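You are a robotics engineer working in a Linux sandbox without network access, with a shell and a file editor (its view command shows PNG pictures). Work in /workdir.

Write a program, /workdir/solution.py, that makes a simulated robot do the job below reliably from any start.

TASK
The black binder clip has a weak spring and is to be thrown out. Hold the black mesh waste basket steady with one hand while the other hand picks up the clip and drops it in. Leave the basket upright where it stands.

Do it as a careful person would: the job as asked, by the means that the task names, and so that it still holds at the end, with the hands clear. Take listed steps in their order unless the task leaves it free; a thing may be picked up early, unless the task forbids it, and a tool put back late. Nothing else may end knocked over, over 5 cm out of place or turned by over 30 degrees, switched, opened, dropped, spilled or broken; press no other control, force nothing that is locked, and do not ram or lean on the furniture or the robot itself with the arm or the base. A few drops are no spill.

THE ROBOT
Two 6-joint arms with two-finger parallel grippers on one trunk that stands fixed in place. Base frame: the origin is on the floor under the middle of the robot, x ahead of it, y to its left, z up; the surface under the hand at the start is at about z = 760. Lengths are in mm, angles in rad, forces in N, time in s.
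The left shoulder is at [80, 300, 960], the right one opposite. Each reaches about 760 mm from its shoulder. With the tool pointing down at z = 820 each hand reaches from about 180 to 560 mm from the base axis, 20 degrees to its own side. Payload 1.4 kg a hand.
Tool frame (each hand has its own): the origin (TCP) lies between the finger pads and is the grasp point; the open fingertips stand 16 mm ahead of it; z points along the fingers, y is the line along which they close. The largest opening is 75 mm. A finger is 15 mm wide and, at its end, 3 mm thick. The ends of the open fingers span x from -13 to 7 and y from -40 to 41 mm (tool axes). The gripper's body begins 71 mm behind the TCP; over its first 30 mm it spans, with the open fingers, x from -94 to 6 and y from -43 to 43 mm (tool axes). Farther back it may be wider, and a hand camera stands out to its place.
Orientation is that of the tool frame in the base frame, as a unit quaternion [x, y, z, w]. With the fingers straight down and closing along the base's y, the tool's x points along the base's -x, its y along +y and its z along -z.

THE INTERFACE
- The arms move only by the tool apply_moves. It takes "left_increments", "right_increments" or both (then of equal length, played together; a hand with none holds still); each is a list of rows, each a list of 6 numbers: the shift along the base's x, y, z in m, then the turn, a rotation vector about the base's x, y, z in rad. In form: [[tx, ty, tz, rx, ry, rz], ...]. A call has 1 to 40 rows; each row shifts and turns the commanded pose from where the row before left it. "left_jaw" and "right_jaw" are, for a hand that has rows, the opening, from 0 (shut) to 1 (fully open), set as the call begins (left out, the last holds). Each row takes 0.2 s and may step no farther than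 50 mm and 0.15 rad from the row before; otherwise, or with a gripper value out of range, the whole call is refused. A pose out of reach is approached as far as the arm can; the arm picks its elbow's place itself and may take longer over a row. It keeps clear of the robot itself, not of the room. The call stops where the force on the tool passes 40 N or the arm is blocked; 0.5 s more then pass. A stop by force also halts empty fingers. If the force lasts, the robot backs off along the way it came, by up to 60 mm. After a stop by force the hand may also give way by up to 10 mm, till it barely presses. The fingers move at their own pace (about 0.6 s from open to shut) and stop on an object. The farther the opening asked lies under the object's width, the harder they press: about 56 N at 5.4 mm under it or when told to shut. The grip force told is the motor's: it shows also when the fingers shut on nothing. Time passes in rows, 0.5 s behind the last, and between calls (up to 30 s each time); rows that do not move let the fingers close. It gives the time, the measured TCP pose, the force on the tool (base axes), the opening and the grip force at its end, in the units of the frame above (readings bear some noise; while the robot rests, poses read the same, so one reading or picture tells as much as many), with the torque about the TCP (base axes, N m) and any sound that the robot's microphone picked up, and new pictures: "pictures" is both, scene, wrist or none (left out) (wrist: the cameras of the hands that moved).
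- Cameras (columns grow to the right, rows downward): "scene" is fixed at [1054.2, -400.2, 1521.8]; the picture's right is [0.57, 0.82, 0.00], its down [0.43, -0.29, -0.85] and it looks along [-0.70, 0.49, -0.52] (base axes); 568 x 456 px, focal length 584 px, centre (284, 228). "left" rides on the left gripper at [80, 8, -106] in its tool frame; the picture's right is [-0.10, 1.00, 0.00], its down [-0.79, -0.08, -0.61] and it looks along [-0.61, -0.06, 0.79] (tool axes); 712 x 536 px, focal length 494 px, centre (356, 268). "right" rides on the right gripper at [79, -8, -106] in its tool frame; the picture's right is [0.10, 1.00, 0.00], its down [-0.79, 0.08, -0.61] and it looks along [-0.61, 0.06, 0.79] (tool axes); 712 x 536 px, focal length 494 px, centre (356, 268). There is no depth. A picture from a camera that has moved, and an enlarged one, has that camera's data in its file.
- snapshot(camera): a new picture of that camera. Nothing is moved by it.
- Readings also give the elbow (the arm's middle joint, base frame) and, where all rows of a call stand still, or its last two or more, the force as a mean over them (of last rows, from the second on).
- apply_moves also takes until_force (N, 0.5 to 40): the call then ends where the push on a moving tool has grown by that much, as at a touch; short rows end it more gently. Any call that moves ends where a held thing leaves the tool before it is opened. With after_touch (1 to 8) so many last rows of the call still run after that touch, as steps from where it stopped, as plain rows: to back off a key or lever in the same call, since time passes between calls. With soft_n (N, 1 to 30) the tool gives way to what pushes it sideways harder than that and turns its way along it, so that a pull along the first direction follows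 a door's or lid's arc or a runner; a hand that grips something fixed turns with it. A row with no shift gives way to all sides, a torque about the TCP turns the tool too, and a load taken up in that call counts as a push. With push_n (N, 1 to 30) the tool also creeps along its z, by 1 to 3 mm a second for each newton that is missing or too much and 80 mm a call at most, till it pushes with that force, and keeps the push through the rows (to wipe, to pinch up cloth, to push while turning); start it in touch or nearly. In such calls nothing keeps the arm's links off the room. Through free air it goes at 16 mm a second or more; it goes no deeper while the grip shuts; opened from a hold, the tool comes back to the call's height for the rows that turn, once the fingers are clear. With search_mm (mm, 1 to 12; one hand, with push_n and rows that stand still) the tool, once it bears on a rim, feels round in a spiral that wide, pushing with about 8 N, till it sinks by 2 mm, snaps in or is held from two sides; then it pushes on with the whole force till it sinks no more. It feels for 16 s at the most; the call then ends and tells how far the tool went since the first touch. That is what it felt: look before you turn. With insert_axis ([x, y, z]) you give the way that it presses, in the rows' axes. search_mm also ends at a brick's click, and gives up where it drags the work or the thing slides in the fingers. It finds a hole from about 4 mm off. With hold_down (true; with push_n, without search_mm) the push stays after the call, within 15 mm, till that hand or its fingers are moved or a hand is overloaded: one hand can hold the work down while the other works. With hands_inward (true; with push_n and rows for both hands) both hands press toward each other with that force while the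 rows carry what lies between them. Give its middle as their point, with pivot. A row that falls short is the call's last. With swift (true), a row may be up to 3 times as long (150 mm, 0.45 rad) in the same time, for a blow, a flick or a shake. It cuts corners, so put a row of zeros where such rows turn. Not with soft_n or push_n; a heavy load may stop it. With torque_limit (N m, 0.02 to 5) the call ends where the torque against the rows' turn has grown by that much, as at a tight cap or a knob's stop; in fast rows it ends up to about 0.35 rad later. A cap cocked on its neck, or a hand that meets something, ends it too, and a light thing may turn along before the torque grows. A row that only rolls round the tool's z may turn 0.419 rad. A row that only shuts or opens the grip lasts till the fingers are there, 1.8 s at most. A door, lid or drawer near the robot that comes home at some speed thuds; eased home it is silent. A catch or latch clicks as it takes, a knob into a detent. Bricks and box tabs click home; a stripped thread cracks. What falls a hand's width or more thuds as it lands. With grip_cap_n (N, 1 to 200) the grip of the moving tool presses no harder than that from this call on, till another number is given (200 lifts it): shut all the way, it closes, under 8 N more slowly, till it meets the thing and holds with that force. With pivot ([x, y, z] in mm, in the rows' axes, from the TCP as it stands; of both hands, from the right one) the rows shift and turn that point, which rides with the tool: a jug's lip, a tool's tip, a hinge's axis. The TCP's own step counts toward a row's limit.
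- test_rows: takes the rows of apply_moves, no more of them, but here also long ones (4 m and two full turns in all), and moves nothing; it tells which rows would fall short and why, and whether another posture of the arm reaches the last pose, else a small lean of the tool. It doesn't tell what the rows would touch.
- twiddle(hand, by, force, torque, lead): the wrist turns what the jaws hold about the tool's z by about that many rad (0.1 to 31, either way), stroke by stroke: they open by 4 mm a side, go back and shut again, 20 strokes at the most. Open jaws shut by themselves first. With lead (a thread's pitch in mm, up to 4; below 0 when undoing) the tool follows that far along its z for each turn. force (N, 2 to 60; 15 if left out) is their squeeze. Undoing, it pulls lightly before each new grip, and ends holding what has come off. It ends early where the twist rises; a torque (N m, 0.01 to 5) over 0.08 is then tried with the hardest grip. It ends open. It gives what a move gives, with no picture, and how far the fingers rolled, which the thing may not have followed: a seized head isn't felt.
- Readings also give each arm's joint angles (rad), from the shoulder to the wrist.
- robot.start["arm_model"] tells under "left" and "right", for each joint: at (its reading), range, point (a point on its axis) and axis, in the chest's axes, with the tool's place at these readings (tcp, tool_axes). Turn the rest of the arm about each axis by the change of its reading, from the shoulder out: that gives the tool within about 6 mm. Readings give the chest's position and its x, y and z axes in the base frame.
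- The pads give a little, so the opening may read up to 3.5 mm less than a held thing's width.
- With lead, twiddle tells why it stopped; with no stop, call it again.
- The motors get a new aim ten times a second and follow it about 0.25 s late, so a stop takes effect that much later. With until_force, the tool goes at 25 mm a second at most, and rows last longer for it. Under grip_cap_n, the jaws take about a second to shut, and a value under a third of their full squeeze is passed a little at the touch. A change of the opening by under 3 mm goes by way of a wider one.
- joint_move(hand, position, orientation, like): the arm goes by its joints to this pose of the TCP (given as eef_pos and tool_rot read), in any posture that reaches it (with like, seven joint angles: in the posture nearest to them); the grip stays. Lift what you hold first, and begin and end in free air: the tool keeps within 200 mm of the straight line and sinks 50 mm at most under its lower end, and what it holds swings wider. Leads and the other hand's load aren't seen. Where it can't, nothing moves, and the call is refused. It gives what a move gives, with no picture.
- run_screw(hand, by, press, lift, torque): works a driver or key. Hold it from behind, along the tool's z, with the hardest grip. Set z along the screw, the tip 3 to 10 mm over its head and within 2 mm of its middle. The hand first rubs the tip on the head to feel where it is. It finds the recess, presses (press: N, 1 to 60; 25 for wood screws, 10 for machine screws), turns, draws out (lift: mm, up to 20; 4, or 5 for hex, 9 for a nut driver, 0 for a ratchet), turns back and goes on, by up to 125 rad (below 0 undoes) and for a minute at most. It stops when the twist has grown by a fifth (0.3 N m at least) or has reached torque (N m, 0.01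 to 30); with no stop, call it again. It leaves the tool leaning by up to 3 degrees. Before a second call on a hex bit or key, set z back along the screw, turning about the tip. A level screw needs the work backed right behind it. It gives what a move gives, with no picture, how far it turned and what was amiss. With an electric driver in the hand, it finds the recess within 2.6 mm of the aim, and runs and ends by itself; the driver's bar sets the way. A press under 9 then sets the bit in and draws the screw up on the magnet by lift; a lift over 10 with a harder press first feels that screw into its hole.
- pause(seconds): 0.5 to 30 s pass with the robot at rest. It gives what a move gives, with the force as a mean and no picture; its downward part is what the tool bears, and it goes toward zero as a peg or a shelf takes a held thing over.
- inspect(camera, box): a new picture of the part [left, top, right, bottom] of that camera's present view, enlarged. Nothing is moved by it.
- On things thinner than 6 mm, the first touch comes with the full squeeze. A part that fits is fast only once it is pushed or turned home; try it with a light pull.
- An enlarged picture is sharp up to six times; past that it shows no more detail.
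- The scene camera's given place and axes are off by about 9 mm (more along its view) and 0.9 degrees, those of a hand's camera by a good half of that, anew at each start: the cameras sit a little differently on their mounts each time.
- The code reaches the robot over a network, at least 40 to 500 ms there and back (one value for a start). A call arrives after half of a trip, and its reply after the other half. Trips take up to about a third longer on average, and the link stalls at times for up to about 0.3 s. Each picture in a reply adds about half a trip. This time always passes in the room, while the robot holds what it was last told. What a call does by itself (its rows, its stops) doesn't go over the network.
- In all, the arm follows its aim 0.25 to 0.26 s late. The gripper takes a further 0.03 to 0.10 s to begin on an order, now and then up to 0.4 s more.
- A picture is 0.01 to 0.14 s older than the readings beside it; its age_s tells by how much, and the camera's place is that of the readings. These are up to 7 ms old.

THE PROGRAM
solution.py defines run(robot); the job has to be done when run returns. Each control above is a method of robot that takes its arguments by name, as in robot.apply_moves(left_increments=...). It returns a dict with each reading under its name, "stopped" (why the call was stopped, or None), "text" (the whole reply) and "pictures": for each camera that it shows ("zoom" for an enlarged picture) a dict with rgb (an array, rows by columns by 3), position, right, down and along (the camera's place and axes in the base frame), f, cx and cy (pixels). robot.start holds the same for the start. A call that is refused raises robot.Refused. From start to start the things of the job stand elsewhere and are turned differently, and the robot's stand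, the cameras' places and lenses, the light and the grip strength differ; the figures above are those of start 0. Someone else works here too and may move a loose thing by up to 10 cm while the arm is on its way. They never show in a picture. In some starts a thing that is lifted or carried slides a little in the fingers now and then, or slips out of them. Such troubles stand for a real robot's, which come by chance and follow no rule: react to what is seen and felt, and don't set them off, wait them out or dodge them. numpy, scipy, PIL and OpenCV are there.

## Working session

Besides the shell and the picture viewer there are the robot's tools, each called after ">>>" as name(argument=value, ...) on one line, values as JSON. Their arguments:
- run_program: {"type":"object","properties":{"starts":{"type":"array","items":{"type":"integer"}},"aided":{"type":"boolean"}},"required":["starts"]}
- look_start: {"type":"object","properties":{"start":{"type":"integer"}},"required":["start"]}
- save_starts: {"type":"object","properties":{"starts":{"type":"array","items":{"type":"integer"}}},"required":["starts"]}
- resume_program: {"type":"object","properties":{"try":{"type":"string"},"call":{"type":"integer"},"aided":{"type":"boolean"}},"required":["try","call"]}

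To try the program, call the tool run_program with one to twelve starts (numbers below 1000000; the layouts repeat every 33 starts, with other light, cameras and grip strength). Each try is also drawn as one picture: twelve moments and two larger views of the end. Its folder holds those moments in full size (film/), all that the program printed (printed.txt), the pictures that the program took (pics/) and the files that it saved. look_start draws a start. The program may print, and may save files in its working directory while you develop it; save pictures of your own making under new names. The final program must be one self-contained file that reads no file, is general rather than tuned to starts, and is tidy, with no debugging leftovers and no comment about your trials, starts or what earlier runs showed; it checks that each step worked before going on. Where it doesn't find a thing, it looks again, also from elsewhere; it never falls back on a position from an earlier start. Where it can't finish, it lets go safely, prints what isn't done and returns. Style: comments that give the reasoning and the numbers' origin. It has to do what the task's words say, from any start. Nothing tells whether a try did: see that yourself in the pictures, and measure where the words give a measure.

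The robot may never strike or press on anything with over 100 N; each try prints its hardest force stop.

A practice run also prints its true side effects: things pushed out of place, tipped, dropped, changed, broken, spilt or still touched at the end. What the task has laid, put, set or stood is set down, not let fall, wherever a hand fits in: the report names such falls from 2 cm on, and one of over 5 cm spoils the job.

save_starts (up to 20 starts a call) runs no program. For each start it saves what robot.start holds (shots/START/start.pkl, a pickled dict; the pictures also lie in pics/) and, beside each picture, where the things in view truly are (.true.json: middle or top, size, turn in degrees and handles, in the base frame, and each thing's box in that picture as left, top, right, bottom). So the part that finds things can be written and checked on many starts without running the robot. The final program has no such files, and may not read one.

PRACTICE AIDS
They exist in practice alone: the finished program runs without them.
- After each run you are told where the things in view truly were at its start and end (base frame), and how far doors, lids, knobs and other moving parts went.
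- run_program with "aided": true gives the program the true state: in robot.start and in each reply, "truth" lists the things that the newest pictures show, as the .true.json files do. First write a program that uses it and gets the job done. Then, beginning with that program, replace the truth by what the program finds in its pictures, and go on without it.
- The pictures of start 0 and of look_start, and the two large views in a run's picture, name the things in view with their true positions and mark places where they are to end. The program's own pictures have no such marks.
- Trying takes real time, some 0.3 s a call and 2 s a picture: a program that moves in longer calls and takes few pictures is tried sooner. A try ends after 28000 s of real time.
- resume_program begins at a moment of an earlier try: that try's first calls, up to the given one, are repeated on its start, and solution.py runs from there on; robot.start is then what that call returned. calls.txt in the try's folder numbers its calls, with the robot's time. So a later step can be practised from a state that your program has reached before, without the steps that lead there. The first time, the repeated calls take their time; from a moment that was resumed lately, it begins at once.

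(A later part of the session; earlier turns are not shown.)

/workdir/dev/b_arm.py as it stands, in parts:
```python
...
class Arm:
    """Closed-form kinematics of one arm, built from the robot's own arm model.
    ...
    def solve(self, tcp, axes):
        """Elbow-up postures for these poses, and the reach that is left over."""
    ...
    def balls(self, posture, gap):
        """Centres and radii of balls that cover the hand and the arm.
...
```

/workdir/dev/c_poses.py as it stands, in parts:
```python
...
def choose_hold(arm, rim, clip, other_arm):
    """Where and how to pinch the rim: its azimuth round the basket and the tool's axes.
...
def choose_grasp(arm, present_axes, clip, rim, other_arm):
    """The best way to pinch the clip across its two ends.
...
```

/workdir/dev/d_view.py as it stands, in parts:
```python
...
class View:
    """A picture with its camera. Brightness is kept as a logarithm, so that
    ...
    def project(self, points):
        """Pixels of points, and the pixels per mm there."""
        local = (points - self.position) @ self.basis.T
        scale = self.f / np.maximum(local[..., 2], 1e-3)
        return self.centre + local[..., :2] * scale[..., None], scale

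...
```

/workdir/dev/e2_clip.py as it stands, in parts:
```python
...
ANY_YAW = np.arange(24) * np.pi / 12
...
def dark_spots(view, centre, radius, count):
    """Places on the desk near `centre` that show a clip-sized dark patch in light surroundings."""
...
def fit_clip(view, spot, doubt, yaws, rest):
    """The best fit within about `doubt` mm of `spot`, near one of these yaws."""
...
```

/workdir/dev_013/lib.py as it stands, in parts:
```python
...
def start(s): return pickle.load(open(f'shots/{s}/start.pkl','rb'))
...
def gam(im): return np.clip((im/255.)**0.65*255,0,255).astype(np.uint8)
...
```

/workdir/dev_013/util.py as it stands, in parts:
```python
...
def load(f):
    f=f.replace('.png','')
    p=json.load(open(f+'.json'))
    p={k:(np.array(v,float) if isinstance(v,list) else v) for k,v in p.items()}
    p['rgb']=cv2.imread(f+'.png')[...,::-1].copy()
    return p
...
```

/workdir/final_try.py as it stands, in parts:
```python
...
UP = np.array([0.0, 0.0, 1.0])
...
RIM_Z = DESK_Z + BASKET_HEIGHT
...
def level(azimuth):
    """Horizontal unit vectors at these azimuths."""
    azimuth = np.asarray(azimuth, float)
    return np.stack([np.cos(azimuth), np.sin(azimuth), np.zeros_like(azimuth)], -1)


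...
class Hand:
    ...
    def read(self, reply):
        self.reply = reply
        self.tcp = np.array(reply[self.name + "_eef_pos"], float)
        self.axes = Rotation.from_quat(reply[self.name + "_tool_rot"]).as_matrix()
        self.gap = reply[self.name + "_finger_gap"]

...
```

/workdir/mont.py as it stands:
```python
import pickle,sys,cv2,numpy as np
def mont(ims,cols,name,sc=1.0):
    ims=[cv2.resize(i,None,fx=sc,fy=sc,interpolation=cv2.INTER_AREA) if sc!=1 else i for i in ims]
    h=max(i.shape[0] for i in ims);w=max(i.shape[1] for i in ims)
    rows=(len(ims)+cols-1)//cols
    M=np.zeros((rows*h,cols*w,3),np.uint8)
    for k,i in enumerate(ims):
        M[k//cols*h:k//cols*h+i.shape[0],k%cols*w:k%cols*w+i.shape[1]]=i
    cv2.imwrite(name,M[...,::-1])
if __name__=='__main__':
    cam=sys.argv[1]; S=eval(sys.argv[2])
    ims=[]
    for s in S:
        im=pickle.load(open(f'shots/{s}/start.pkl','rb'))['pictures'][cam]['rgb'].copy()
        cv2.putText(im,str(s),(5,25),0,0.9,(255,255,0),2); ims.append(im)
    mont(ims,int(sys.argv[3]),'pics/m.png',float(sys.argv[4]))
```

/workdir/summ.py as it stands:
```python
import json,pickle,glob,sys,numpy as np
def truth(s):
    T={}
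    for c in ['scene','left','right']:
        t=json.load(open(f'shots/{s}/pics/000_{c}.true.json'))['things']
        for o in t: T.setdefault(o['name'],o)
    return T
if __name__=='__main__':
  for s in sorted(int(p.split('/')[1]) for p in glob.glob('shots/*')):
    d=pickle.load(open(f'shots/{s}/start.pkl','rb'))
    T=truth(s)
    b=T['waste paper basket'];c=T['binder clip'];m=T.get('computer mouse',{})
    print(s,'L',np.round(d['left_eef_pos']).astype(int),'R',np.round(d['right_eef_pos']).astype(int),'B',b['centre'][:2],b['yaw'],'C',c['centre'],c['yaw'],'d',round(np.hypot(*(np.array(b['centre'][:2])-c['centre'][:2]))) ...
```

```bash
cd /workdir && cat dev/f_hand.py dev/g_job.py; cat dev/dbg.py b.sh final.sh
```

```text
# -------------------------------------------------------------------- motion

class Hand:
    """One hand: its latest readings and the ways to move it."""

    def __init__(self, robot, name):
        self.robot, self.name = robot, name
        self.arm = Arm(robot.start["arm_model"][name], np.array(robot.start["chest position"]))
        self.read(robot.start)
        self.aim = self.tcp.copy(), Rotation.from_matrix(self.axes)      # the commanded pose
        self.sightings = [(View(robot.start["pictures"][name]), self.tcp, self.axes, self.gap)]
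        self.camera_shift = None

    def read(self, reply):
        self.reply = reply
        self.tcp = np.array(reply[self.name + "_eef_pos"], float)
        self.axes = Rotation.from_quat(reply[self.name + "_tool_rot"]).as_matrix()
        self.gap = reply[self.name + "_finger_gap"]
        self.force = np.array(reply[self.name + "_contact_force"], float) #DBG

    def posture(self):
        return self.arm.solve(self.tcp, self.axes)[0]

    def balls(self):
        return self.arm.balls(self.posture(), self.gap)

    def play(self, rows, gap=None, **options):
        """Run rows (mm and rad); returns why they were stopped, or None."""
        rows = np.array(rows, float)
        for row in rows:
            turn = Rotation.from_rotvec(row[3:]) * self.aim[1]
            # A straight elbow lets the hand sag, so the command stays 5 mm inside the reach.
            posture, spare = self.arm.solve(self.aim[0] + row[:3], turn.as_matrix())
            row[:3] -= level(posture[0]) * np.clip(5 - spare, 0, 15)
            if spare < 5: log('  guard', f'{spare:.1f}') #DBG
            self.aim = self.aim[0] + row[:3], turn
        rows[:, :3] /= 1000
        if gap is not None:
            options[self.name + "_jaw"] = gap / MAX_GAP
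        for first in range(0, len(rows), 40):
            options[self.name + "_increments"] = rows[first:first + 40].tolist()
            self.read(self.robot.apply_moves(**options))
            dbg_call(self, rows[first:first + 40], options) #DBG
            if self.reply["stopped"]:
                self.aim = self.tcp.copy(), Rotation.from_matrix(self.axes)
                return self.reply["stopped"]
        return None

    def set_gap(self, gap, **options):
        return self.play(np.zeros((3, 6)), gap, **options)

    def trace(self, points, axes, pace, **options):
        """Move through a dense list of poses at about `pace` mm a row, easing in and out."""
        turns = Rotation.from_matrix(axes)
        # A turn of 1 rad counts as 330 mm, so a row of 33 mm turns by 0.1 rad at most.
        steps = np.maximum(np.linalg.norm(np.diff(points, axis=0), axis=1),
                           330 * (turns[1:] * turns[:-1].inv()).magnitude())
        way = np.append(0, np.cumsum(steps + 1e-9))
        count = int(np.ceil(way[-1] / pace)) + 2
        speed = np.minimum(np.minimum(np.arange(count), np.arange(count)[::-1]) + 1, 3)
        marks = np.append(0, np.cumsum(speed)) / speed.sum() * way[-1]
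        index = np.interp(marks, way, np.arange(len(way)))
        points = np.stack([np.interp(marks, way, points[:, i]) for i in range(3)], -1)
        turns = Slerp(np.arange(len(way)), turns)(index)
        rows = np.hstack([np.diff(points, axis=0), (turns[1:] * turns[:-1].inv()).as_rotvec()])
        return self.play(np.vstack([rows, np.zeros(6)]), **options)

    def go_straight(self, tcp, axes=None, pace=20, **options):
        axes = self.axes if axes is None else axes
        return self.trace(np.array([self.tcp, tcp]), np.array([self.axes, axes]), pace, **options)

    def go_round(self, tcp, axes, room, pace=28, **options):
        """Move to a pose along a planned path that keeps clear of the room."""
        path = plan_path(self.arm, self.posture(), self.arm.solve(tcp, axes)[0], self.gap, room)
        points, turns = self.arm.frames(path)[4:]
        # The command starts where the last one ended, not where the tool came to rest.
        fade = np.linspace(1, 0, len(path))[:, None]
        twist = (self.aim[1] * Rotation.from_matrix(self.axes).inv()).as_rotvec()
        points = points + fade * (self.aim[0] - self.tcp)
        turns = Rotation.from_rotvec(fade * twist).as_matrix() @ turns
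        return self.trace(points, turns, pace, **options)

    def sink(self, tcp, axes):
        """Come down on a pose from above.

        Friction leaves the soft arm up to 14 mm short, so it is nudged on till
        it reads the height. It creeps in jumps of up to 7 mm; where 9 mm of
        nudges bring nothing, it stands on something and the push is taken off.
        """
        if self.go_straight(tcp, axes, pace=10):
            return
        unspent = 0
        for _ in range(8):
            miss, height = tcp - self.tcp, self.tcp[2]
            if miss[2] > -1.5 or unspent > 9:
                break
            step = np.clip(miss[2], -8, -3)
            aside = np.clip(miss[:2] / 2, -5, 5) * (unspent < 2)
            if self.play([[*aside, step, 0, 0, 0], np.zeros(6)]):
                return
            unspent = max(0, unspent - step - (height - self.tcp[2]))
        if unspent > 1:
            self.play([[0, 0, unspent, 0, 0, 0]])

    def rise(self, height):
        """Lift straight up; turning round from a descent takes up to 20 mm more of command."""
        goal = self.tcp + UP * height
        stopped = self.go_straight(goal, pace=14)
        if not stopped and goal[2] - self.tcp[2] > 8:
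            stopped = self.go_straight(goal, pace=14)
        return stopped

    def look(self):
        """A new view from the hand's camera. The first three also serve to calibrate it."""
        self.play(np.zeros((1, 6)), pictures="wrist")
        picture = self.reply["pictures"][self.name]
        if len(self.sightings) < 3:
            self.sightings.append((View(picture), self.tcp, self.axes, self.gap))
            self.camera_shift = find_camera_shift(self.sightings)
            log(self.name, 'shift', self.camera_shift) #DBG
        return self.corrected(picture)

    def corrected(self, picture):
        view = View(picture)
        view.position += self.axes @ self.camera_shift
        mask_hand(view, self.tcp, self.axes, self.gap)
        return view
# ------------------------------------------------------------------- the job

# A fit's quality is the share of the model's outline that shows. Clutter can match
# about a quarter of a rim and half of a clip, so a find has to do better than that.
RIM_FOUND = 0.27
CLIP_FOUND = 0.55
# Where the clip is expected, less will do; least at desk level, where a finger hides part of it.
CLIP_FOLLOWED = 0.45
CLIP_GLIMPSED = 0.33

# Shut on nothing, the fingers read 0; the thinnest thing to be gripped is the 6.5 mm band.
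EMPTY_GAP = 3.0


def best_fit(clips):
    return max(clips, key=lambda clip: clip.quality, default=None)


class Job:
    """The steps of the job, and what is known of the two things."""

    def __init__(self, robot):
        self.robot = robot
        self.hands = [Hand(robot, "left"), Hand(robot, "right")]
        self.picker, self.holder = self.hands
        self.rim = None              # the middle of the basket's mouth, as the hands find it
        self.scene_rim = None        # the same, as the scene camera sees it
        self.clip = None
        self.picked_at = None        # the pose in which the clip was last pinched
        self.has_clip = False

    def others(self, hand):
        return next(other for other in self.hands if other is not hand).balls()

    def room(self, hand):
        """The measure of free space for a hand's paths; the floor clears low things on the desk."""
        return partial(clearance, rim=self.rim, other_arm=self.others(hand), floor=DESK_Z + 15)

    def scene(self):
        reply = self.robot.snapshot(camera="scene")
        dbg_seen(reply) #DBG
        return View(reply["pictures"]["scene"])

    # Finding things

    def find_things(self):
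        self.find_basket()
        self.clip = self.find_clip(self.hands, self.round_basket())
        if not self.clip:
            raise Trouble("the clip is not to be seen")
        if self.clip.spot[1] < self.rim[1]:           # each hand works on its own side
            self.picker, self.holder = self.holder, self.picker

    def find_basket(self):
        """Search all that the arms can reach. Where that fails, an arm may be in the way."""
        for hand in None, *self.hands:
            if hand:
                hand.go_straight(hand.tcp + [-70, 0.3 * hand.tcp[1], 40])
            self.scene_rim, quality = search_rim(self.scene(), [500, 0], 400)
            log('basket', self.scene_rim, f'{quality:.2f}') #DBG
            if quality > RIM_FOUND:
                self.rim = np.append(self.scene_rim[:2], RIM_Z)
                return
        raise Trouble("the basket is not to be seen")

    def basket_shift(self):
        """How far the basket has slid, by the scene camera, whose errors stay the same.

        The basket stays on the desk, so a change in height is the fit's own doubt
        along the line of sight and is taken out. None if the rim is not seen.
        """
        view = self.scene()
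        rim, quality = search_rim(view, self.scene_rim, 130)
        shift, sight = rim - self.scene_rim, rim - view.position
        log('basket again', shift - sight * shift[2] / sight[2], f'{quality:.2f}') #DBG
        return shift - sight * shift[2] / sight[2] if quality > RIM_FOUND else None

    def fit_any_way(self, view, spot):
        """The best fit near `spot` at any yaw. Once lifted, the clip may have fallen any way up."""
        rests = range(len(RESTS)) if self.picked_at else [0]
        return best_fit(fit_clip(view, spot, 6, ANY_YAW, rest) for rest in rests)

    def spot_clip(self, hand, centre, radius):
        """Search with a hand's camera (None: the scene camera), enlarging the likeliest spots."""
        camera, view = (hand.name, hand.look()) if hand else ("scene", self.scene())
        guesses = [self.fit_any_way(view, spot) for spot in dark_spots(view, centre, radius, 14)]
        finds = []
        for guess in sorted(guesses, key=lambda clip: -clip.quality)[:3]:
            if guess.quality < CLIP_GLIMPSED:
                break
            reply = self.robot.inspect(camera=camera, box=view.box(guess.spot, 65))
            picture = reply["pictures"]["zoom"]
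            zoom = hand.corrected(picture) if hand else View(picture)
            finds.append(mark_down_open_sides(zoom, self.fit_any_way(zoom, guess.spot)))
            log('spot', hand and hand.name, f'{guess.quality:.2f}', dbg_clip(zoom, finds[-1])) #DBG
            if finds[-1].quality > CLIP_FOUND + 0.07:         # too clear to be bettered
                break
        return best_fit(find for find in finds if find.quality > CLIP_FOUND)

    def survey(self, hand, place):
        """Search the desk round `place` from over it."""
        pose = choose_survey(hand.arm, place, self.rim, self.others(hand))
        if not pose:
            return None
        hand.go_round(*pose, self.room(hand), gap=MAX_GAP)
        return self.spot_clip(hand, place, 200)

    def find_clip(self, hands, places):
        """Look with the scene camera, then with `hands` from over each of `places`."""
        clip = self.spot_clip(None, self.rim, 450)
        for place, hand in product(places, hands):
            if clip:
                break
            if len(hands) == 1 or (place[1] >= self.rim[1]) == (hand.name == "left"):
                clip = self.survey(hand, place) or self.spot_clip(None, self.rim, 450)
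        return clip

    def round_basket(self):
        """Places on the desk round the basket, leaving out the far side."""
        azimuths = np.radians([90, 135, 45, -90, -135, -45])
        return list(self.rim - UP * BASKET_HEIGHT + 2 * RIM_RADIUS * level(azimuths))

    def find_clip_again(self, last):
        """Search for a clip that has been moved or has slipped, beginning under `last`."""
        last = np.append(last[:2], DESK_Z)
        return (self.spot_clip(self.picker, last, 150)
                or self.find_clip([self.picker], [last, *self.round_basket()]))

    def follow_clip(self, doubt, least_quality=CLIP_FOLLOWED, any_way=False):
        """Renew the clip's place from the picking hand's camera; False if it is not there."""
        view = self.picker.look()
        dbg_seen(self.picker.reply) #DBG
        clip = fit_clip(view, self.clip.spot, doubt, [self.clip.yaw], self.clip.rest)
        if any_way:
            clip = best_fit([clip, self.fit_any_way(view, clip.spot)])
        log('follow', clip.spot - self.clip.spot, dbg_clip(view, clip)) #DBG
        if clip.quality > least_quality:
            self.clip = clip
        return clip.quality > least_quality

    # Holding the basket

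    def follow_rim(self, sightings):
        """Renew the rim's place from the holding hand's camera; False if the basket was moved."""
        shift = self.basket_shift()
        if shift is not None and np.linalg.norm(shift) > 12:          # some five pixels
            self.rim, self.scene_rim = self.rim + shift, self.scene_rim + shift
            return False
        sightings.append((self.holder.look(), self.holder.tcp))
        rim, quality = fit_rim(sightings[-2:], self.rim)
        log('rim', rim, rim - self.rim, f'{quality:.2f}', np.degrees(INFO['lean'])); dbg_rim(sightings[-1], rim) #DBG
        if quality > RIM_FOUND:
            self.rim = rim
        return True

    def try_hold(self):
        """Come down over the rim in three stages, looking at each, and pinch it."""
        hand, sightings = self.holder, []
        azimuth, axes = choose_hold(hand.arm, self.rim, self.clip.spot, self.others(hand))
        outward = level(azimuth)
        grip = outward * HOLD_RADIUS - UP * HOLD_DEPTH                # from the mouth's middle
        stages = [partial(hand.go_round, room=self.room(hand), gap=MAX_GAP),
                  hand.go_straight, hand.sink]
        for move, height in zip(stages, [HOLD_HOVER, HOLD_HOVER / 2, 0]):
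            if move(self.rim + grip + UP * height, axes) or not self.follow_rim(sightings):
                return False
        # Centred on the wall, the fingers do not drag the basket as they shut.
        miss = self.rim + grip - hand.tcp
        miss = outward * (miss @ outward) + UP * min(miss[2], 0)
        log('hold miss', miss) #DBG
        if np.linalg.norm(miss) > 4:
            hand.sink(hand.tcp + miss, axes)
        hand.set_gap(0, grip_cap_n=15)                # a light pinch is enough to steady it
        if self.basket_is_held():
            hand.go_straight(hand.tcp - UP * 9)       # 2 to 3 N from the soft arm keep it down
        return self.basket_is_held()

    def basket_is_held(self):
        """The band is 6.5 mm thick; fingers that meet it askew stay wider."""
        return EMPTY_GAP < self.holder.gap < 22

    def hold_basket(self):
        for _ in range(5):
            if self.try_hold():
                return
            self.release_basket()
        raise Trouble("the rim could not be gripped")

    def keep_hold(self):
        """Every reply tells of both hands: take the rim again if it has been lost."""
        self.holder.read(self.picker.reply)
        if not self.basket_is_held():
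            self.release_basket()
            self.hold_basket()

    def release_basket(self):
        """Open, and if the hand is at the rim, lift it straight off."""
        hand = self.holder
        hand.set_gap(MAX_GAP)
        depth = self.rim[2] + HOLD_HOVER - HOLD_DEPTH - hand.tcp[2]
        if 10 < depth < HOLD_HOVER + 50:
            hand.rise(depth)

    # Picking up the clip

    def plan_grasp(self):
        hand = self.picker
        return choose_grasp(hand.arm, hand.axes, self.clip, self.rim, self.others(hand))

    def face_clip(self):
        """Bring the hand's camera before the clip. Returns the grasp; None if the clip is gone."""
        hand = self.picker
        grasp = self.plan_grasp()
        for doubt in 15, 8, 8:                        # the scene camera's, then the hand's own
            expected = self.clip.spot
            tcp = look_point(grasp_point(expected, grasp), grasp.axes)
            if hand.go_round(tcp, grasp.axes, self.room(hand), gap=grasp.gap):
                return None
            if not self.follow_clip(doubt, any_way=True):
                return None
            # What is left is small enough to be made up on the straight way in.
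            grasp = self.plan_grasp()
            turn = Rotation.from_matrix(grasp.axes @ hand.axes.T).magnitude()
            if np.linalg.norm(self.clip.spot - expected) < 35 and turn < 0.3:
                return grasp
        return None

    def try_pick(self):
        """Pinch the clip, once the camera shows it between the fingers."""
        hand = self.picker
        grasp = self.face_clip()
        if not grasp:
            return False
        for _ in range(3):
            hover = grasp_point(self.clip.spot, grasp) + UP * CLIP_HOVER
            if hand.go_straight(hover, grasp.axes, gap=grasp.gap) or not self.follow_clip(6):
                return False
            hand.sink(grasp_point(self.clip.spot, grasp), grasp.axes)
            if not self.follow_clip(4, CLIP_GLIMPSED):
                return False
            miss = hand.tcp - grasp_point(self.clip.spot, grasp._replace(axes=hand.axes))
            across = unit(hand.axes[:, 1] * [1, 1, 0])
            log(f'grasp miss across {miss @ across:.1f} along {miss @ np.cross(UP, across):.1f} height {miss[2]:.1f}') #DBG
            # The limits are the opening's spare, half a finger's width and half the body's height.
            if abs(miss @ across) < 12 and abs(miss @ np.cross(UP, across)) < 7 and miss[2] < 9:
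                self.keep_hold()
                self.picked_at = hand.tcp, hand.axes
                return self.pinch()
            hand.rise(CLIP_HOVER)
        return False

    def pinch(self):
        """Shut the picking hand with its full force; True if something is in it."""
        self.picker.set_gap(0, grip_cap_n=200)
        self.has_clip = self.picker.gap > EMPTY_GAP
        return self.has_clip

    def back_off(self):
        """Take a low hand back the way it came: straight up, then back along its fingers."""
        hand = self.picker
        if hand.tcp[2] < DESK_Z + 90:
            # The TCP hovers 15 mm over the fingertips, and friction leaves it 12 mm short.
            hover = np.append(hand.tcp[:2], max(hand.tcp[2], DESK_Z + CLIP_HOVER + 27))
            way = np.array([hand.tcp, hover, hover - 15 * UP - 85 * hand.axes[:, 2]])
            hand.trace(way, np.array(3 * [hand.axes]), pace=14)

    def let_go(self):
        """Open just enough to free whatever is between the fingers, and back off."""
        if self.has_clip or self.picker.gap < 40:
            self.picker.set_gap(np.clip(self.picker.gap + 12, 45, MAX_GAP))
        self.has_clip = False
        self.back_off()

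    # Dropping it in

    def off_mouth(self):
        """How far the picking hand is outside the rim, seen from above."""
        return np.linalg.norm((self.picker.tcp - self.rim)[:2]) - RIM_RADIUS

    def carry(self):
        """Bring the clip over the basket's mouth; False if it slips out on the way."""
        hand = self.picker
        self.back_off()
        for _ in range(3):
            if not self.pinch():
                return False
            tcp, axes = choose_drop(hand.arm, self.rim, self.others(hand))
            stopped = hand.go_round(tcp, axes, near_line(self.room(hand), hand.tcp, tcp))
            self.keep_hold()
            if not stopped and self.off_mouth() < -40:        # the handles reach out 40 mm
                return self.pinch()
        if self.pinch():
            raise Trouble("the way to the basket is blocked")
        return False

    def let_fall(self):
        """Open over the mouth; True once the clip is heard to land. A roll frees it if it hangs."""
        hand, self.has_clip = self.picker, False
        roll = np.append([0, 0, 0], 0.12 * hand.axes[:, 2])
        for rows in np.zeros((4, 6)), [roll, -roll, -roll, roll, 0 * roll]:
            hand.play(rows, MAX_GAP)
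            if "thud" in hand.reply["text"]:
                return True
        return False

    def throw_out_clip(self):
        """Pick, carry and drop. A clip that is moved or slips is sought and picked up again."""
        for attempt in range(12):
            if attempt and attempt % 2 == 0:          # after two misses, see it from elsewhere
                self.clip = self.survey(self.picker, self.clip.spot) or self.clip
            last, left_at_mouth = self.clip.spot, False
            if self.try_pick():
                if self.carry() and self.let_fall():
                    return
                last, left_at_mouth = self.picker.tcp, self.off_mouth() < 0
            self.let_go()
            self.clip = self.find_clip_again(last)
            if not self.clip and left_at_mouth:       # it fell over the mouth and is not outside
                return
            if not self.clip:
                raise Trouble("the clip is not to be seen")
        raise Trouble("the clip could not be brought into the basket")

    # Finishing

    def put_back(self):
        """Lower the clip to where it was picked up."""
        hand, (tcp, axes) = self.picker, self.picked_at
        hand.go_round(look_point(tcp, axes), axes, self.room(hand))
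        hand.go_straight(tcp + UP * CLIP_HOVER, axes)
        hand.sink(tcp, axes)

    def retreat(self, hand):
        hand.go_straight(choose_retreat(hand.arm, hand.tcp, hand.axes, self.rim, self.others(hand)))

    def withdraw(self):
        """Leave both hands empty and in free air; the basket is let go last, and checked."""
        if self.has_clip:
            self.put_back()
        self.let_go()
        self.retreat(self.picker)
        self.release_basket()
        self.retreat(self.holder)
        shift = self.basket_shift()
        if shift is None or np.linalg.norm(shift) > 50:
            raise Trouble("the basket is not seen upright in its place")


def run(robot):
    job = Job(robot)
    try:
        job.find_things()
        job.hold_basket()
        job.throw_out_clip()
        print("The clip is in the basket.")
    except (Trouble, robot.Refused) as trouble:
        print("Not done: the clip is not in the basket, because", trouble)
    try:
        if job.rim is not None:
            job.withdraw()
    except (Trouble, robot.Refused) as trouble:
        print("Not finished cleanly:", trouble)
    dbg_end() #DBG
import pickle,builtins
_log=open('log.txt','w')
def log(*a): builtins.print(*a,file=_log); _log.flush()
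INFO={}; CROPS=[]; VIEWS=[]
np.set_printoptions(precision=1,suppress=True,linewidth=170)
def dbg_call(h,rows,opt):
    r=h.reply
    extra=' '.join(f"{k[-3:]}={v if isinstance(v,str) else round(v,2)}" for k,v in opt.items() if "incr" not in k)
    snd=[l for l in r['text'].split('\n') if not l.startswith(('left_','right_','chest','time_s','left joints','right joints','truth'))]
    log(f"  t={r['time_s']} {h.name[0]} n={len(rows)} d={rows[:,:3].sum(0)*1e3} {extra} -> {h.tcp} lag {h.aim[0]-h.tcp} gap {h.gap} F {h.force} {r['stopped'] or ''} {snd or ''}")
def dbg_seen(r):
    for o in r.get('truth',[]):
        if o['name'] in('binder clip','waste paper basket','computer mouse'):
            k=(o['centre'],o.get('yaw'),o.get('tilt'))
            if INFO.get(o['name'])!=k: INFO[o['name']]=k; log('  TRUE',o['name'],*k)
def dbg_gam(im): return np.clip((im/255.)**0.65*255,0,255).astype(np.uint8)
def dbg_add(im,txt):
    im=cv2.resize(im,(400,300),interpolation=cv2.INTER_AREA); cv2.putText(im,f'{len(CROPS)} {txt}',(3,18),0,.6,(255,0,0),2); CROPS.append(im); dbg_end()
def dbg_clip(v,c):
    im=dbg_gam(v.picture['rgb'])
    for P,n,w in clip_outline(v,np.r_[c.spot,c.yaw,INFO['clip lean']][None],c.rest):
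        for p,ww in zip(P[0],w[0]):
            if ww>0 and np.abs(p).max()<3000: cv2.circle(im,tuple(np.round(p).astype(int)),2,(255,255,0),-1)
    VIEWS.append(('clip',v.picture,v.position,tuple(c))); dbg_add(im,f'{c.quality:.2f}')
    return f'#{len(CROPS)-1} {c.spot} yaw {np.degrees(c.yaw):.0f} rest {c.rest} q {c.quality:.2f}'
def dbg_rim(s,rim):
    v,tcp=s; im=dbg_gam(v.picture['rgb']); T=leaning(INFO['lean'][None])
    for P,n,w in band_outline(v,(tcp+T[0]@(rim-tcp))[None],T,128)[0]:
        for p,ww in zip(P[0],w[0]):
            if ww>0: cv2.circle(im,tuple(np.round(p).astype(int)),3,(255,255,0),-1)
    VIEWS.append(('rim',v.picture,v.position,tcp,rim)); dbg_add(im,'rim')
def dbg_end():
    if not CROPS: return
    n=4; C=CROPS+[CROPS[0]*0]*(-len(CROPS)%n)
    cv2.imwrite('fits.png',np.vstack([np.hstack(C[i:i+n]) for i in range(0,len(C),n)])[...,::-1])
    pickle.dump(VIEWS,open('views.pkl','wb'))
#!/bin/bash
/workdir/build.sh a_head dbg b_arm c_poses d_view e1_basket e2_clip f_hand g_job
#!/bin/bash
# tidy build: no debug part, no debug lines
cd /workdir/dev; for f in a_head b_arm c_poses d_view e1_basket e2_clip f_hand g_job; do grep -v '#DBG$' $f.py; echo; echo; done | python3 -c "
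import sys,re
s=sys.stdin.read(); s=re.sub(r'\n{4,}','\n\n\n',s).rstrip()+'\n'; open('/workdir/${1:-solution.py}','w').write(s)"
python3 -m py_compile /workdir/${1:-solution.py}
```

View /workdir/runs/020_start2013/film.png

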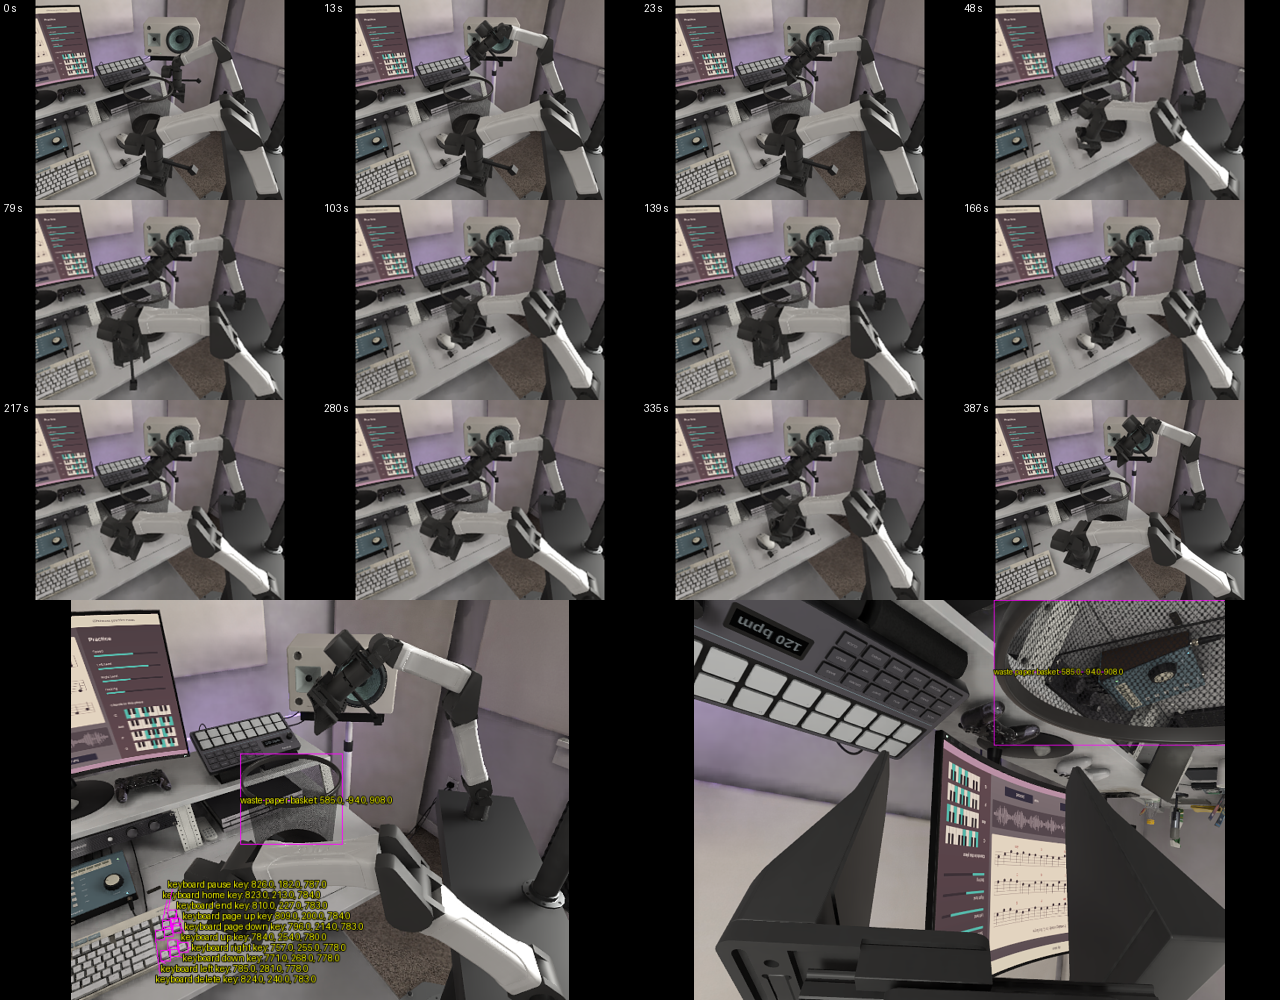

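```bash
cd /workdir && cat dev/lib.py dev/t27.py; ls runs/020_start2013/pics | head -40; python3 - <<'E'
import json,glob,numpy as np
np.set_printoptions(precision=2,suppress=True)
for f in sorted(glob.glob('runs/020_start2013/pics/*left*.json'))[:30]:
    j=json.load(open(f)); print(f.split('/')[-1], {k:(np.round(v,2).tolist() if isinstance(v,list) else v) for k,v in j.items() if k in('position','along','right')})
E
```

```text
import sys,pickle,time,glob,os; sys.path[:0]=['.','dev']
for f in ['a_head','b_arm','c_poses','d_view','e1_basket','e2_clip']:
    if os.path.exists(f'dev/{f}.py'): exec(open(f'dev/{f}.py').read())
INFO={}
def log(*a): print(*a)
from summ import truth
from mont import mont
np.set_printoptions(precision=1,suppress=True,linewidth=170)
def start(s): return pickle.load(open(f'shots/{s}/start.pkl','rb'))
def data(r): return {d['tag']:d for d in pickle.load(open(f'runs/{r}/data.pkl','rb'))}
def gam(im): return np.clip((im/255.)**0.65*255,0,255).astype(np.uint8)
def draw_rim(im,v,rim,tilt,tcp=None,col=(255,255,0),k=1):
    T=leaning(np.array(tilt,float)[None])
    if tcp is not None: rim=tcp+T[0]@(rim-tcp)
    e,m=band_outline(v,rim[None],T,160)
    for P,n,w in e:
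        for p,ww in zip(P[0],w[0]):
            if ww>0: cv2.circle(im,tuple(np.round((p+.5)*k-.5).astype(int)),2,col,-1)
def draw_clip(im,v,pose,rest,col=(255,255,0),k=1):
    P,n,w=clip_outline(v,pose[None],rest)
    for p,ww in zip(P[0],w[0]):
        if ww>0: cv2.circle(im,tuple(np.round((p+.5)*k-.5).astype(int)),1,col,-1)
def crop_clip(v,pose,rest,txt='',half=32,size=300):
    u,s=v.project(pose[:3]+UP*8); h=max(int(half*s),8); k=size/(2*h)
    im=cv2.resize(cv2.getRectSubPix(gam(v.picture['rgb']),(2*h,2*h),tuple(map(float,u))),(size,size))
    for P,n,w in clip_outline(v,pose[None],rest):
      for p,nn,ww in zip(P[0],n[0],w[0]):
        a=(p-u)*k+size/2-.5
        if ww>0: cv2.circle(im,tuple(np.round(a).astype(int)),2,(255,255,0),-1); cv2.line(im,tuple(np.round(a).astype(int)),tuple(np.round(a+6*nn).astype(int)),(0,255,0))
    cv2.putText(im,txt,(3,16),0,.55,(255,0,0),2); return im
def handview(d,name,shift,key=None):
    v=View(d['pics'][key or name]); v.position=v.position+d['axes']@shift; mask_hand(v,d['tcp'],d['axes'],d['gap']); return v
def shift_of(D,name,tags):
    return find_camera_shift([(View(D[t]['pics'][name]),D[t]['tcp'],D[t]['axes'],D[t]['gap']) for t in tags])
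exec(open('dev/lib.py').read())
from multiprocessing import Pool
OUT=[]
def log(*a): OUT.append(a)
def one(k):
    s=start(k); A={n:Arm(s['arm_model'][n],np.array(s['chest position'])) for n in('left','right')}
    T=truth(k); B,C=T['waste paper basket'],T['binder clip']
    rim=np.array(B['centre'][:2]+[RIM_Z]); yaw=np.radians(C['yaw']); spot=np.array(C['centre'][:2]+[DESK_Z])-15*level(yaw+np.pi/2)
    ax0=Rotation.from_quat(s['left_tool_rot']).as_matrix()
    L=A['left'].balls(A['left'].solve(np.array(s['left_eef_pos']),ax0)[0],75)
    az,ax=choose_hold(A['right'],rim,spot,L); R=A['right'].balls(A['right'].solve(rim+level(az)*126-UP*10,ax)[0],7)
    def t(p,y):
        OUT.clear()
        try: choose_grasp(A['left'],ax0,Clip(p,y,0,1),rim,R); c=float(OUT[-1][-1].split()[-1]); return 'L' if OUT[-1][1][0]>60 and c<25 else '.' if c<8 else 'o' if c<30 else 'O'
        except Trouble: return 'X'
    a=' '.join(''.join(t(spot+r*level(d),yaw) for d in np.radians(np.arange(0,360,45))) for r in (45,90))
    b=''.join(t(spot,y) for y in np.radians(np.arange(0,180,22.5)))
    return f'{k:2d} {spot[:2]} yaw {C["yaw"]:5.0f} moved(45,90; dirs 0..315): {a}  turned: {b}'
with Pool(2) as P:
    for l in P.map(one,[0,5,9,13,15,18,22,24,25,26]): print(l)
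000_left.json
000_left.png
000_right.json
000_right.png
000_scene.json
000_scene.png
001_scene.json
001_scene.png
002_scene.json
002_scene.png
003_zoom.json
003_zoom.png
006_scene.json
006_scene.png
007_right.json
007_right.png
009_scene.json
009_scene.png
010_right.json
010_right.png
013_scene.json
013_scene.png
014_right.json
014_right.png
020_left.json
020_left.png
022_left.json
022_left.png
025_left.json
025_left.png
026_zoom.json
026_zoom.png
028_zoom.json
028_zoom.png
031_left.json
031_left.png
034_left.json
034_left.png
037_left.json
037_left.png
000_left.json {'position': [319.2, 306.9, 991.6], 'right': [0.11, 0.99, 0.01], 'along': [0.62, -0.06, -0.78]}
020_left.json {'position': [454.1, 74.3, 933.6], 'right': [-0.54, 0.83, -0.12], 'along': [0.8, 0.47, -0.36]}
022_left.json {'position': [532.7, 100.0, 881.5], 'right': [-0.47, 0.87, -0.16], 'along': [0.85, 0.4, -0.35]}
025_left.json {'position': [486.5, 93.7, 926.7], 'right': [-0.48, 0.87, -0.14], 'along': [0.84, 0.4, -0.38]}
031_left.json {'position': [557.5, 111.3, 1042.1], 'right': [-0.95, 0.08, -0.31], 'along': [0.32, 0.2, -0.93]}
034_left.json {'position': [430.9, 68.1, 940.3], 'right': [-0.35, 0.91, -0.2], 'along': [0.88, 0.25, -0.41]}
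037_left.json {'position': [551.7, 110.3, 1041.1], 'right': [-0.95, 0.07, -0.31], 'along': [0.32, 0.2, -0.92]}
038_left.json {'position': [551.7, 110.3, 1041.0], 'right': [-0.95, 0.07, -0.31], 'along': [0.32, 0.2, -0.92]}
042_left.json {'position': [482.2, 384.8, 995.8], 'right': [0.9, 0.43, 0.03], 'along': [0.4, -0.83, -0.39]}
048_left.json {'position': [433.0, 71.0, 935.3], 'right': [-0.29, 0.93, -0.21], 'along': [0.91, 0.21, -0.35]}
051_left.json {'position': [551.5, 110.4, 1040.0], 'right': [-0.94, 0.09, -0.32], 'along': [0.33, 0.19, -0.92]}
054_left.json {'position': [429.6, 67.8, 940.8], 'right': [-0.36, 0.91, -0.2], 'along': [0.88, 0.25, -0.41]}
055_left.json {'position': [429.6, 67.8, 940.9], 'right': [-0.36, 0.91, -0.2], 'along': [0.88, 0.25, -0.41]}
059_left.json {'position': [549.6, 112.3, 1042.6], 'right': [-0.95, 0.08, -0.31], 'along': [0.32, 0.19, -0.93]}
062_left.json {'position': [429.6, 68.4, 941.6], 'right': [-0.35, 0.91, -0.2], 'along': [0.88, 0.25, -0.4]}
065_left.json {'position': [551.6, 111.2, 1042.1], 'right': [-0.95, 0.08, -0.31], 'along': [0.32, 0.2, -0.93]}
066_left.json {'position': [551.7, 111.3, 1042.1], 'right': [-0.95, 0.08, -0.31], 'along': [0.32, 0.2, -0.93]}
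070_left.json {'position': [481.9, 385.0, 996.2], 'right': [0.9, 0.43, 0.04], 'along': [0.41, -0.83, -0.39]}
076_left.json {'position': [432.0, 71.5, 937.8], 'right': [-0.3, 0.93, -0.21], 'along': [0.91, 0.22, -0.35]}
078_left.json {'position': [551.4, 109.7, 1040.8], 'right': [-0.95, 0.08, -0.31], 'along': [0.32, 0.19, -0.93]}
081_left.json {'position': [429.0, 68.5, 939.2], 'right': [-0.35, 0.91, -0.2], 'along': [0.88, 0.25, -0.41]}
082_left.json {'position': [429.0, 68.4, 939.3], 'right': [-0.35, 0.91, -0.2], 'along': [0.88, 0.25, -0.41]}
086_left.json {'position': [548.9, 111.9, 1041.9], 'right': [-0.95, 0.08, -0.31], 'along': [0.32, 0.19, -0.93]}
089_left.json {'position': [428.5, 68.0, 940.4], 'right': [-0.36, 0.91, -0.2], 'along': [0.88, 0.25, -0.41]}
091_left.json {'position': [551.5, 110.7, 1041.4], 'right': [-0.95, 0.08, -0.31], 'along': [0.32, 0.2, -0.93]}
092_left.json {'position': [551.6, 110.8, 1041.4], 'right': [-0.95, 0.08, -0.31], 'along': [0.32, 0.2, -0.93]}
096_left.json {'position': [481.5, 383.8, 997.2], 'right': [0.9, 0.43, 0.04], 'along': [0.41, -0.83, -0.39]}
102_left.json {'position': [432.2, 72.7, 935.0], 'right': [-0.3, 0.93, -0.21], 'along': [0.91, 0.21, -0.35]}
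105_left.json {'position': [551.2, 110.6, 1039.7], 'right': [-0.95, 0.08, -0.32], 'along': [0.33, 0.19, -0.93]}
107_left.json {'position': [429.9, 67.4, 940.5], 'right': [-0.35, 0.91, -0.2], 'along': [0.88, 0.25, -0.41]}
```

```bash
cd /workdir && cat runs/020_start2013/pics/034_left.json; echo; cat > dev/t28.py <<'E'
exec(open('dev/lib.py').read())
import json
from PIL import Image
R='runs/020_start2013/pics/'
def pic(n):
    j=json.load(open(R+n+'.json')); j['rgb']=np.array(Image.open(R+n+'.png').convert('RGB')); return j
s=start(0); A={n:Arm(s['arm_model'][n],np.array(s['chest position'])) for n in('left','right')}
rim=np.array([580,-100,RIM_Z]); ax0=Rotation.from_quat(s['left_tool_rot']).as_matrix()
L=A['left'].balls(A['left'].solve(np.array(s['left_eef_pos']),ax0)[0],75)
az,ax=choose_hold(A['right'],rim,np.array([630,152,763.]),L); RB=A['right'].balls(A['right'].solve(rim+level(az)*126-UP*10,ax)[0],7)
ims=[]
for n in ['020_left','022_left','025_left','031_left','034_left','037_left','042_left','048_left']:
    p=pic(n); v=View(p)
    c=max((fit_clip(v,sp,6,ANY_YAW,0) for sp in dark_spots(v,np.array([622,115,763.]),80,4)),key=lambda c:c.quality)
    print(n,c.spot,np.degrees(c.yaw).round(),round(c.quality,2))
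    try: choose_grasp(A['left'],ax0,c,rim,RB)
    except Trouble as e: print(e)
    im=gam(p['rgb']); cv2.circle(im,tuple(v.project(c.spot)[0].astype(int)),40,(255,255,0),2); cv2.putText(im,n,(5,25),0,1,(255,0,0),2); ims.append(cv2.resize(im,(400,300)))
cv2.imwrite('t28.png',np.vstack([np.hstack(ims[:4]),np.hstack(ims[4:])])[...,::-1])
E
python3 dev/t28.py
```

```text
{"position": [430.9, 68.1, 940.3], "right": [-0.3496, 0.9148, -0.2025], "down": [0.3241, 0.3208, 0.89], "along": [0.8791, 0.2454, -0.4086], "f": 494.4, "cx": 356.0, "cy": 268.0, "age_s": 0.056}
020_left [655.  159.2 771.7] 147.0 0.66
grasp [-25.  33. -12.] gap 59 room 63 height 49 spare 27 cost 7.2
022_left [656.3 106.  763.5] 327.0 0.44
grasp [-35.  33. -15.] gap 60 room 40 height 49 spare 23 cost 15.5
025_left [639.4 100.4 777.2] 145.0 0.53
grasp [-35.  30. -15.] gap 60 room 36 height 56 spare 27 cost 14.5
031_left [635.3 112.7 770.6] 145.0 0.85
grasp [-30.  27. -15.] gap 60 room 48 height 63 spare 25 cost 11.2
034_left [635.8 100.2 774.8] 146.0 0.65
grasp [35. 42. 15.] gap 60 room 63 height 28 spare 19 cost 14.0
037_left [635.1 112.9 770.4] 145.0 0.85
grasp [-30.  27. -15.] gap 60 room 49 height 63 spare 26 cost 11.1
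042_left [645.3  94.  769.9] 146.0 0.62
grasp [-35.  30. -15.] gap 60 room 33 height 56 spare 20 cost 18.2
048_left [633.3  98.2 775.4] 146.0 0.65
grasp [ 35. -27. -15.] gap 60 room 33 height 28 spare 17 cost 13.6
```

View /workdir/t28.png

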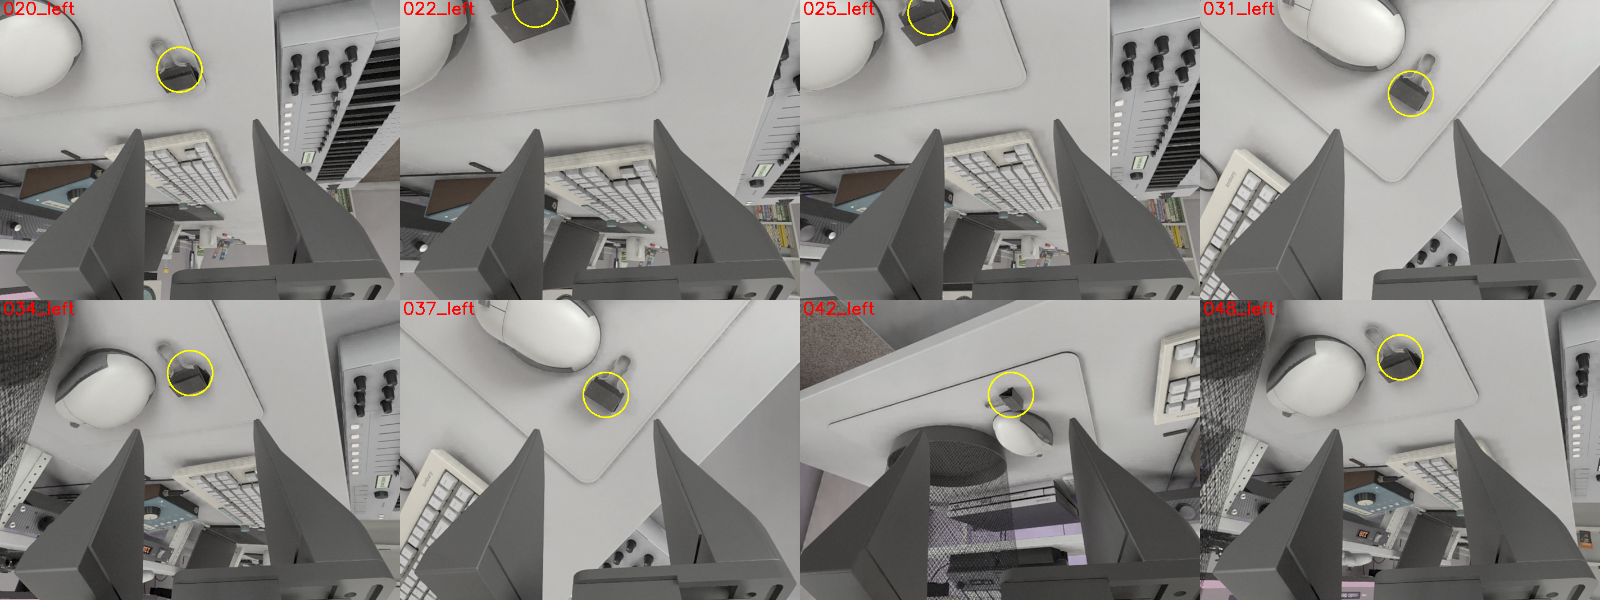

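```bash
cd /workdir && python3 - <<'E'
import sys; sys.path[:0]=['.','dev']
from summ import truth
import json
T=truth(0)
for k,v in T.items():
    if 'key' not in k or k=='keyboard': print(k,json.dumps(v)[:400])
print()
for s in range(0,33):
    try: T=truth(s)
    except Exception as e: print(s,e); continue
    m=T.get('computer mouse'); c=T['binder clip']; b=T['waste paper basket']
    print(s,'clip',c['centre'],c.get('yaw'),'basket',b['centre'][:2],'mouse',m and (m['centre'],m.get('yaw'),m.get('size')))
E
cat summ.py dev/summ.py 2>/dev/null | head -30
```

```text
waste paper basket {"name": "waste paper basket", "centre": [573.0, -105.0, 908.0], "size": [260.0, 260.0, 290.0], "yaw": -135.0, "tilt": 0, "foot_top_z": [763.0, 1053.0], "box": [151, 257, 361, 456]}
binder clip {"name": "binder clip", "centre": [630.0, 152.0, 771.0], "size": [32.0, 53.0, 17.0], "yaw": 142.0, "tilt": 0, "foot_top_z": [763.0, 780.0], "box": [392, 397, 426, 419]}
console power button {"name": "console power button", "centre": [658.0, -371.0, 790.0], "handles": [[658.0, -371.0, 790.0]], "moves": "slides", "axis": [0.73, -0.68, 0.0], "now": -0.0, "shut_open": [0.0, 1.0]}
track nine pan knob {"name": "track nine pan knob", "centre": [598.0, 382.0, 678.0], "handles": [[598.0, 382.0, 681.0]], "moves": "turns", "axis": [0.0, 0.0, -1.0], "pivot": [598.0, 382.0, 681.0], "now": 135.0, "shut_open": [0.0, 270.0]}
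track six pan knob {"name": "track six pan knob", "centre": [621.0, 358.0, 678.0], "handles": [[621.0, 358.0, 681.0]], "moves": "turns", "axis": [0.0, 0.0, -1.0], "pivot": [621.0, 358.0, 681.0], "now": 135.0, "shut_open": [0.0, 270.0]}
track three pan knob {"name": "track three pan knob", "centre": [644.0, 334.0, 678.0], "handles": [[644.0, 334.0, 681.0]], "moves": "turns", "axis": [0.0, 0.0, -1.0], "pivot": [644.0, 334.0, 681.0], "now": 135.0, "shut_open": [0.0, 270.0]}
track five pan knob {"name": "track five pan knob", "centre": [643.0, 379.0, 678.0], "handles": [[643.0, 379.0, 681.0]], "moves": "turns", "axis": [0.0, 0.0, -1.0], "pivot": [643.0, 379.0, 681.0], "now": 135.0, "shut_open": [0.0, 270.0]}
track two pan knob {"name": "track two pan knob", "centre": [666.0, 355.0, 678.0], "handles": [[666.0, 355.0, 681.0]], "moves": "turns", "axis": [0.0, 0.0, -1.0], "pivot": [666.0, 355.0, 681.0], "now": 135.0, "shut_open": [0.0, 270.0]}
mouse mat {"name": "mouse mat", "centre": [619.0, -37.0, 761.0], "size": [390.0, 300.0, 3.0], "yaw": -137.0, "tilt": 0, "foot_top_z": [760.0, 763.0], "box": [198, 373, 446, 456]}
track one pan knob {"name": "track one pan knob", "centre": [688.0, 377.0, 678.0], "handles": [[688.0, 377.0, 681.0]], "moves": "turns", "axis": [0.0, 0.0, -1.0], "pivot": [688.0, 377.0, 681.0], "now": 135.0, "shut_open": [0.0, 270.0]}

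0 clip [630.0, 152.0, 771.0] 142.0 basket [573.0, -105.0] mouse None
1 clip [564.0, 83.0, 771.0] -135.0 basket [486.0, -193.0] mouse None
2 clip [545.0, 125.0, 771.0] 140.0 basket [472.0, -133.0] mouse ([580.0, 6.0, 784.0], -122.0, [77.0, 132.0, 43.0])
3 clip [397.0, 346.0, 771.0] -5.0 basket [530.0, 119.0] mouse ([507.0, 293.0, 784.0], -77.0, [77.0, 132.0, 43.0])
4 clip [561.0, 88.0, 771.0] -136.0 basket [445.0, -163.0] mouse None
5 clip [622.0, 205.0, 771.0] -50.0 basket [581.0, -27.0] mouse None
6 clip [659.0, 178.0, 771.0] -135.0 basket [581.0, -98.0] mouse ([689.0, 42.0, 784.0], -122.0, [77.0, 132.0, 43.0])
7 clip [498.0, 8.0, 771.0] 160.0 basket [433.0, -245.0] mouse None
8 clip [488.0, 140.0, 771.0] -90.0 basket [628.0, -110.0] mouse None
9 clip [451.0, -38.0, 771.0] -68.0 basket [416.0, -262.0] mouse None
10 clip [471.0, 54.0, 771.0] -31.0 basket [437.0, -171.0] mouse ([544.0, -32.0, 784.0], -122.0, [77.0, 132.0, 43.0])
11 clip [568.0, 76.0, 771.0] -49.0 basket [516.0, -177.0] mouse None
12 clip [588.0, 175.0, 771.0] -135.0 basket [511.0, -100.0] mouse ([618.0, 39.0, 784.0], -122.0, [77.0, 132.0, 43.0])
13 clip [652.0, 41.0, 771.0] -135.0 basket [574.0, -235.0] mouse None
14 clip [618.0, 202.0, 771.0] -142.0 basket [568.0, -40.0] mouse None
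15 clip [595.0, 178.0, 771.0] 111.0 basket [541.0, -67.0] mouse None
16 clip [522.0, 226.0, 771.0] -45.0 basket [447.0, -37.0] mouse ([554.0, 102.0, 784.0], -122.0, [77.0, 132.0, 43.0])
17 clip [590.0, 32.0, 771.0] -135.0 basket [513.0, -244.0] mouse None
18 clip [528.0, 43.0, 771.0] 114.0 basket [499.0, -180.0] mouse ([606.0, -41.0, 784.0], -122.0, [77.0, 132.0, 43.0])
19 clip [519.0, 38.0, 771.0] -135.0 basket [441.0, -238.0] mouse None
20 clip [501.0, 8.0, 771.0] -47.0 basket [465.0, -214.0] mouse None
21 clip [552.0, 141.0, 771.0] -135.0 basket [474.0, -134.0] mouse ([581.0, 5.0, 784.0], -122.0, [77.0, 132.0, 43.0])
22 clip [515.0, -37.0, 771.0] -29.0 basket [462.0, -288.0] mouse None
23 clip [498.0, 124.0, 771.0] -135.0 basket [420.0, -151.0] mouse None
24 clip [695.0, 214.0, 771.0] -135.0 basket [617.0, -62.0] mouse ([725.0, 78.0, 784.0], -122.0, [77.0, 132.0, 43.0])
25 clip [631.0, 25.0, 771.0] 118.0 basket [607.0, -197.0] mouse None
26 clip [704.0, 220.0, 771.0] 26.0 basket [648.0, -31.0] mouse None
27 clip [590.0, 173.0, 771.0] 161.0 basket [512.0, -96.0] mouse None
28 clip [531.0, 8.0, 771.0] 130.0 basket [501.0, -232.0] mouse None
29 clip [585.0, 105.0, 771.0] -135.0 basket [508.0, -171.0] mouse None
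30 clip [494.0, 4.0, 771.0] 124.0 basket [426.0, -252.0] mouse None
31 clip [563.0, 130.0, 771.0] -135.0 basket [485.0, -146.0] mouse None
32 clip [555.0, 138.0, 771.0] -135.0 basket [477.0, -138.0] mouse None
import json,pickle,glob,sys,numpy as np
def truth(s):
    T={}
    for c in ['scene','left','right']:
        t=json.load(open(f'shots/{s}/pics/000_{c}.true.json'))['things']
        for o in t: T.setdefault(o['name'],o)
    return T
if __name__=='__main__':
  for s in sorted(int(p.split('/')[1]) for p in glob.glob('shots/*')):
    d=pickle.load(open(f'shots/{s}/start.pkl','rb'))
    T=truth(s)
    b=T['waste paper basket'];c=T['binder clip'];m=T.get('computer mouse',{})
    print(s,'L',np.round(d['left_eef_pos']).astype(int),'R',np.round(d['right_eef_pos']).astype(int),'B',b['centre'][:2],b['yaw'],'C',c['centre'],c['yaw'],'d',round(np.hypot(*(np.array(b['centre'][:2])-c['centre'][:2]))),'M',m.get('centre'),m.get('size'),m.get('yaw'))
```

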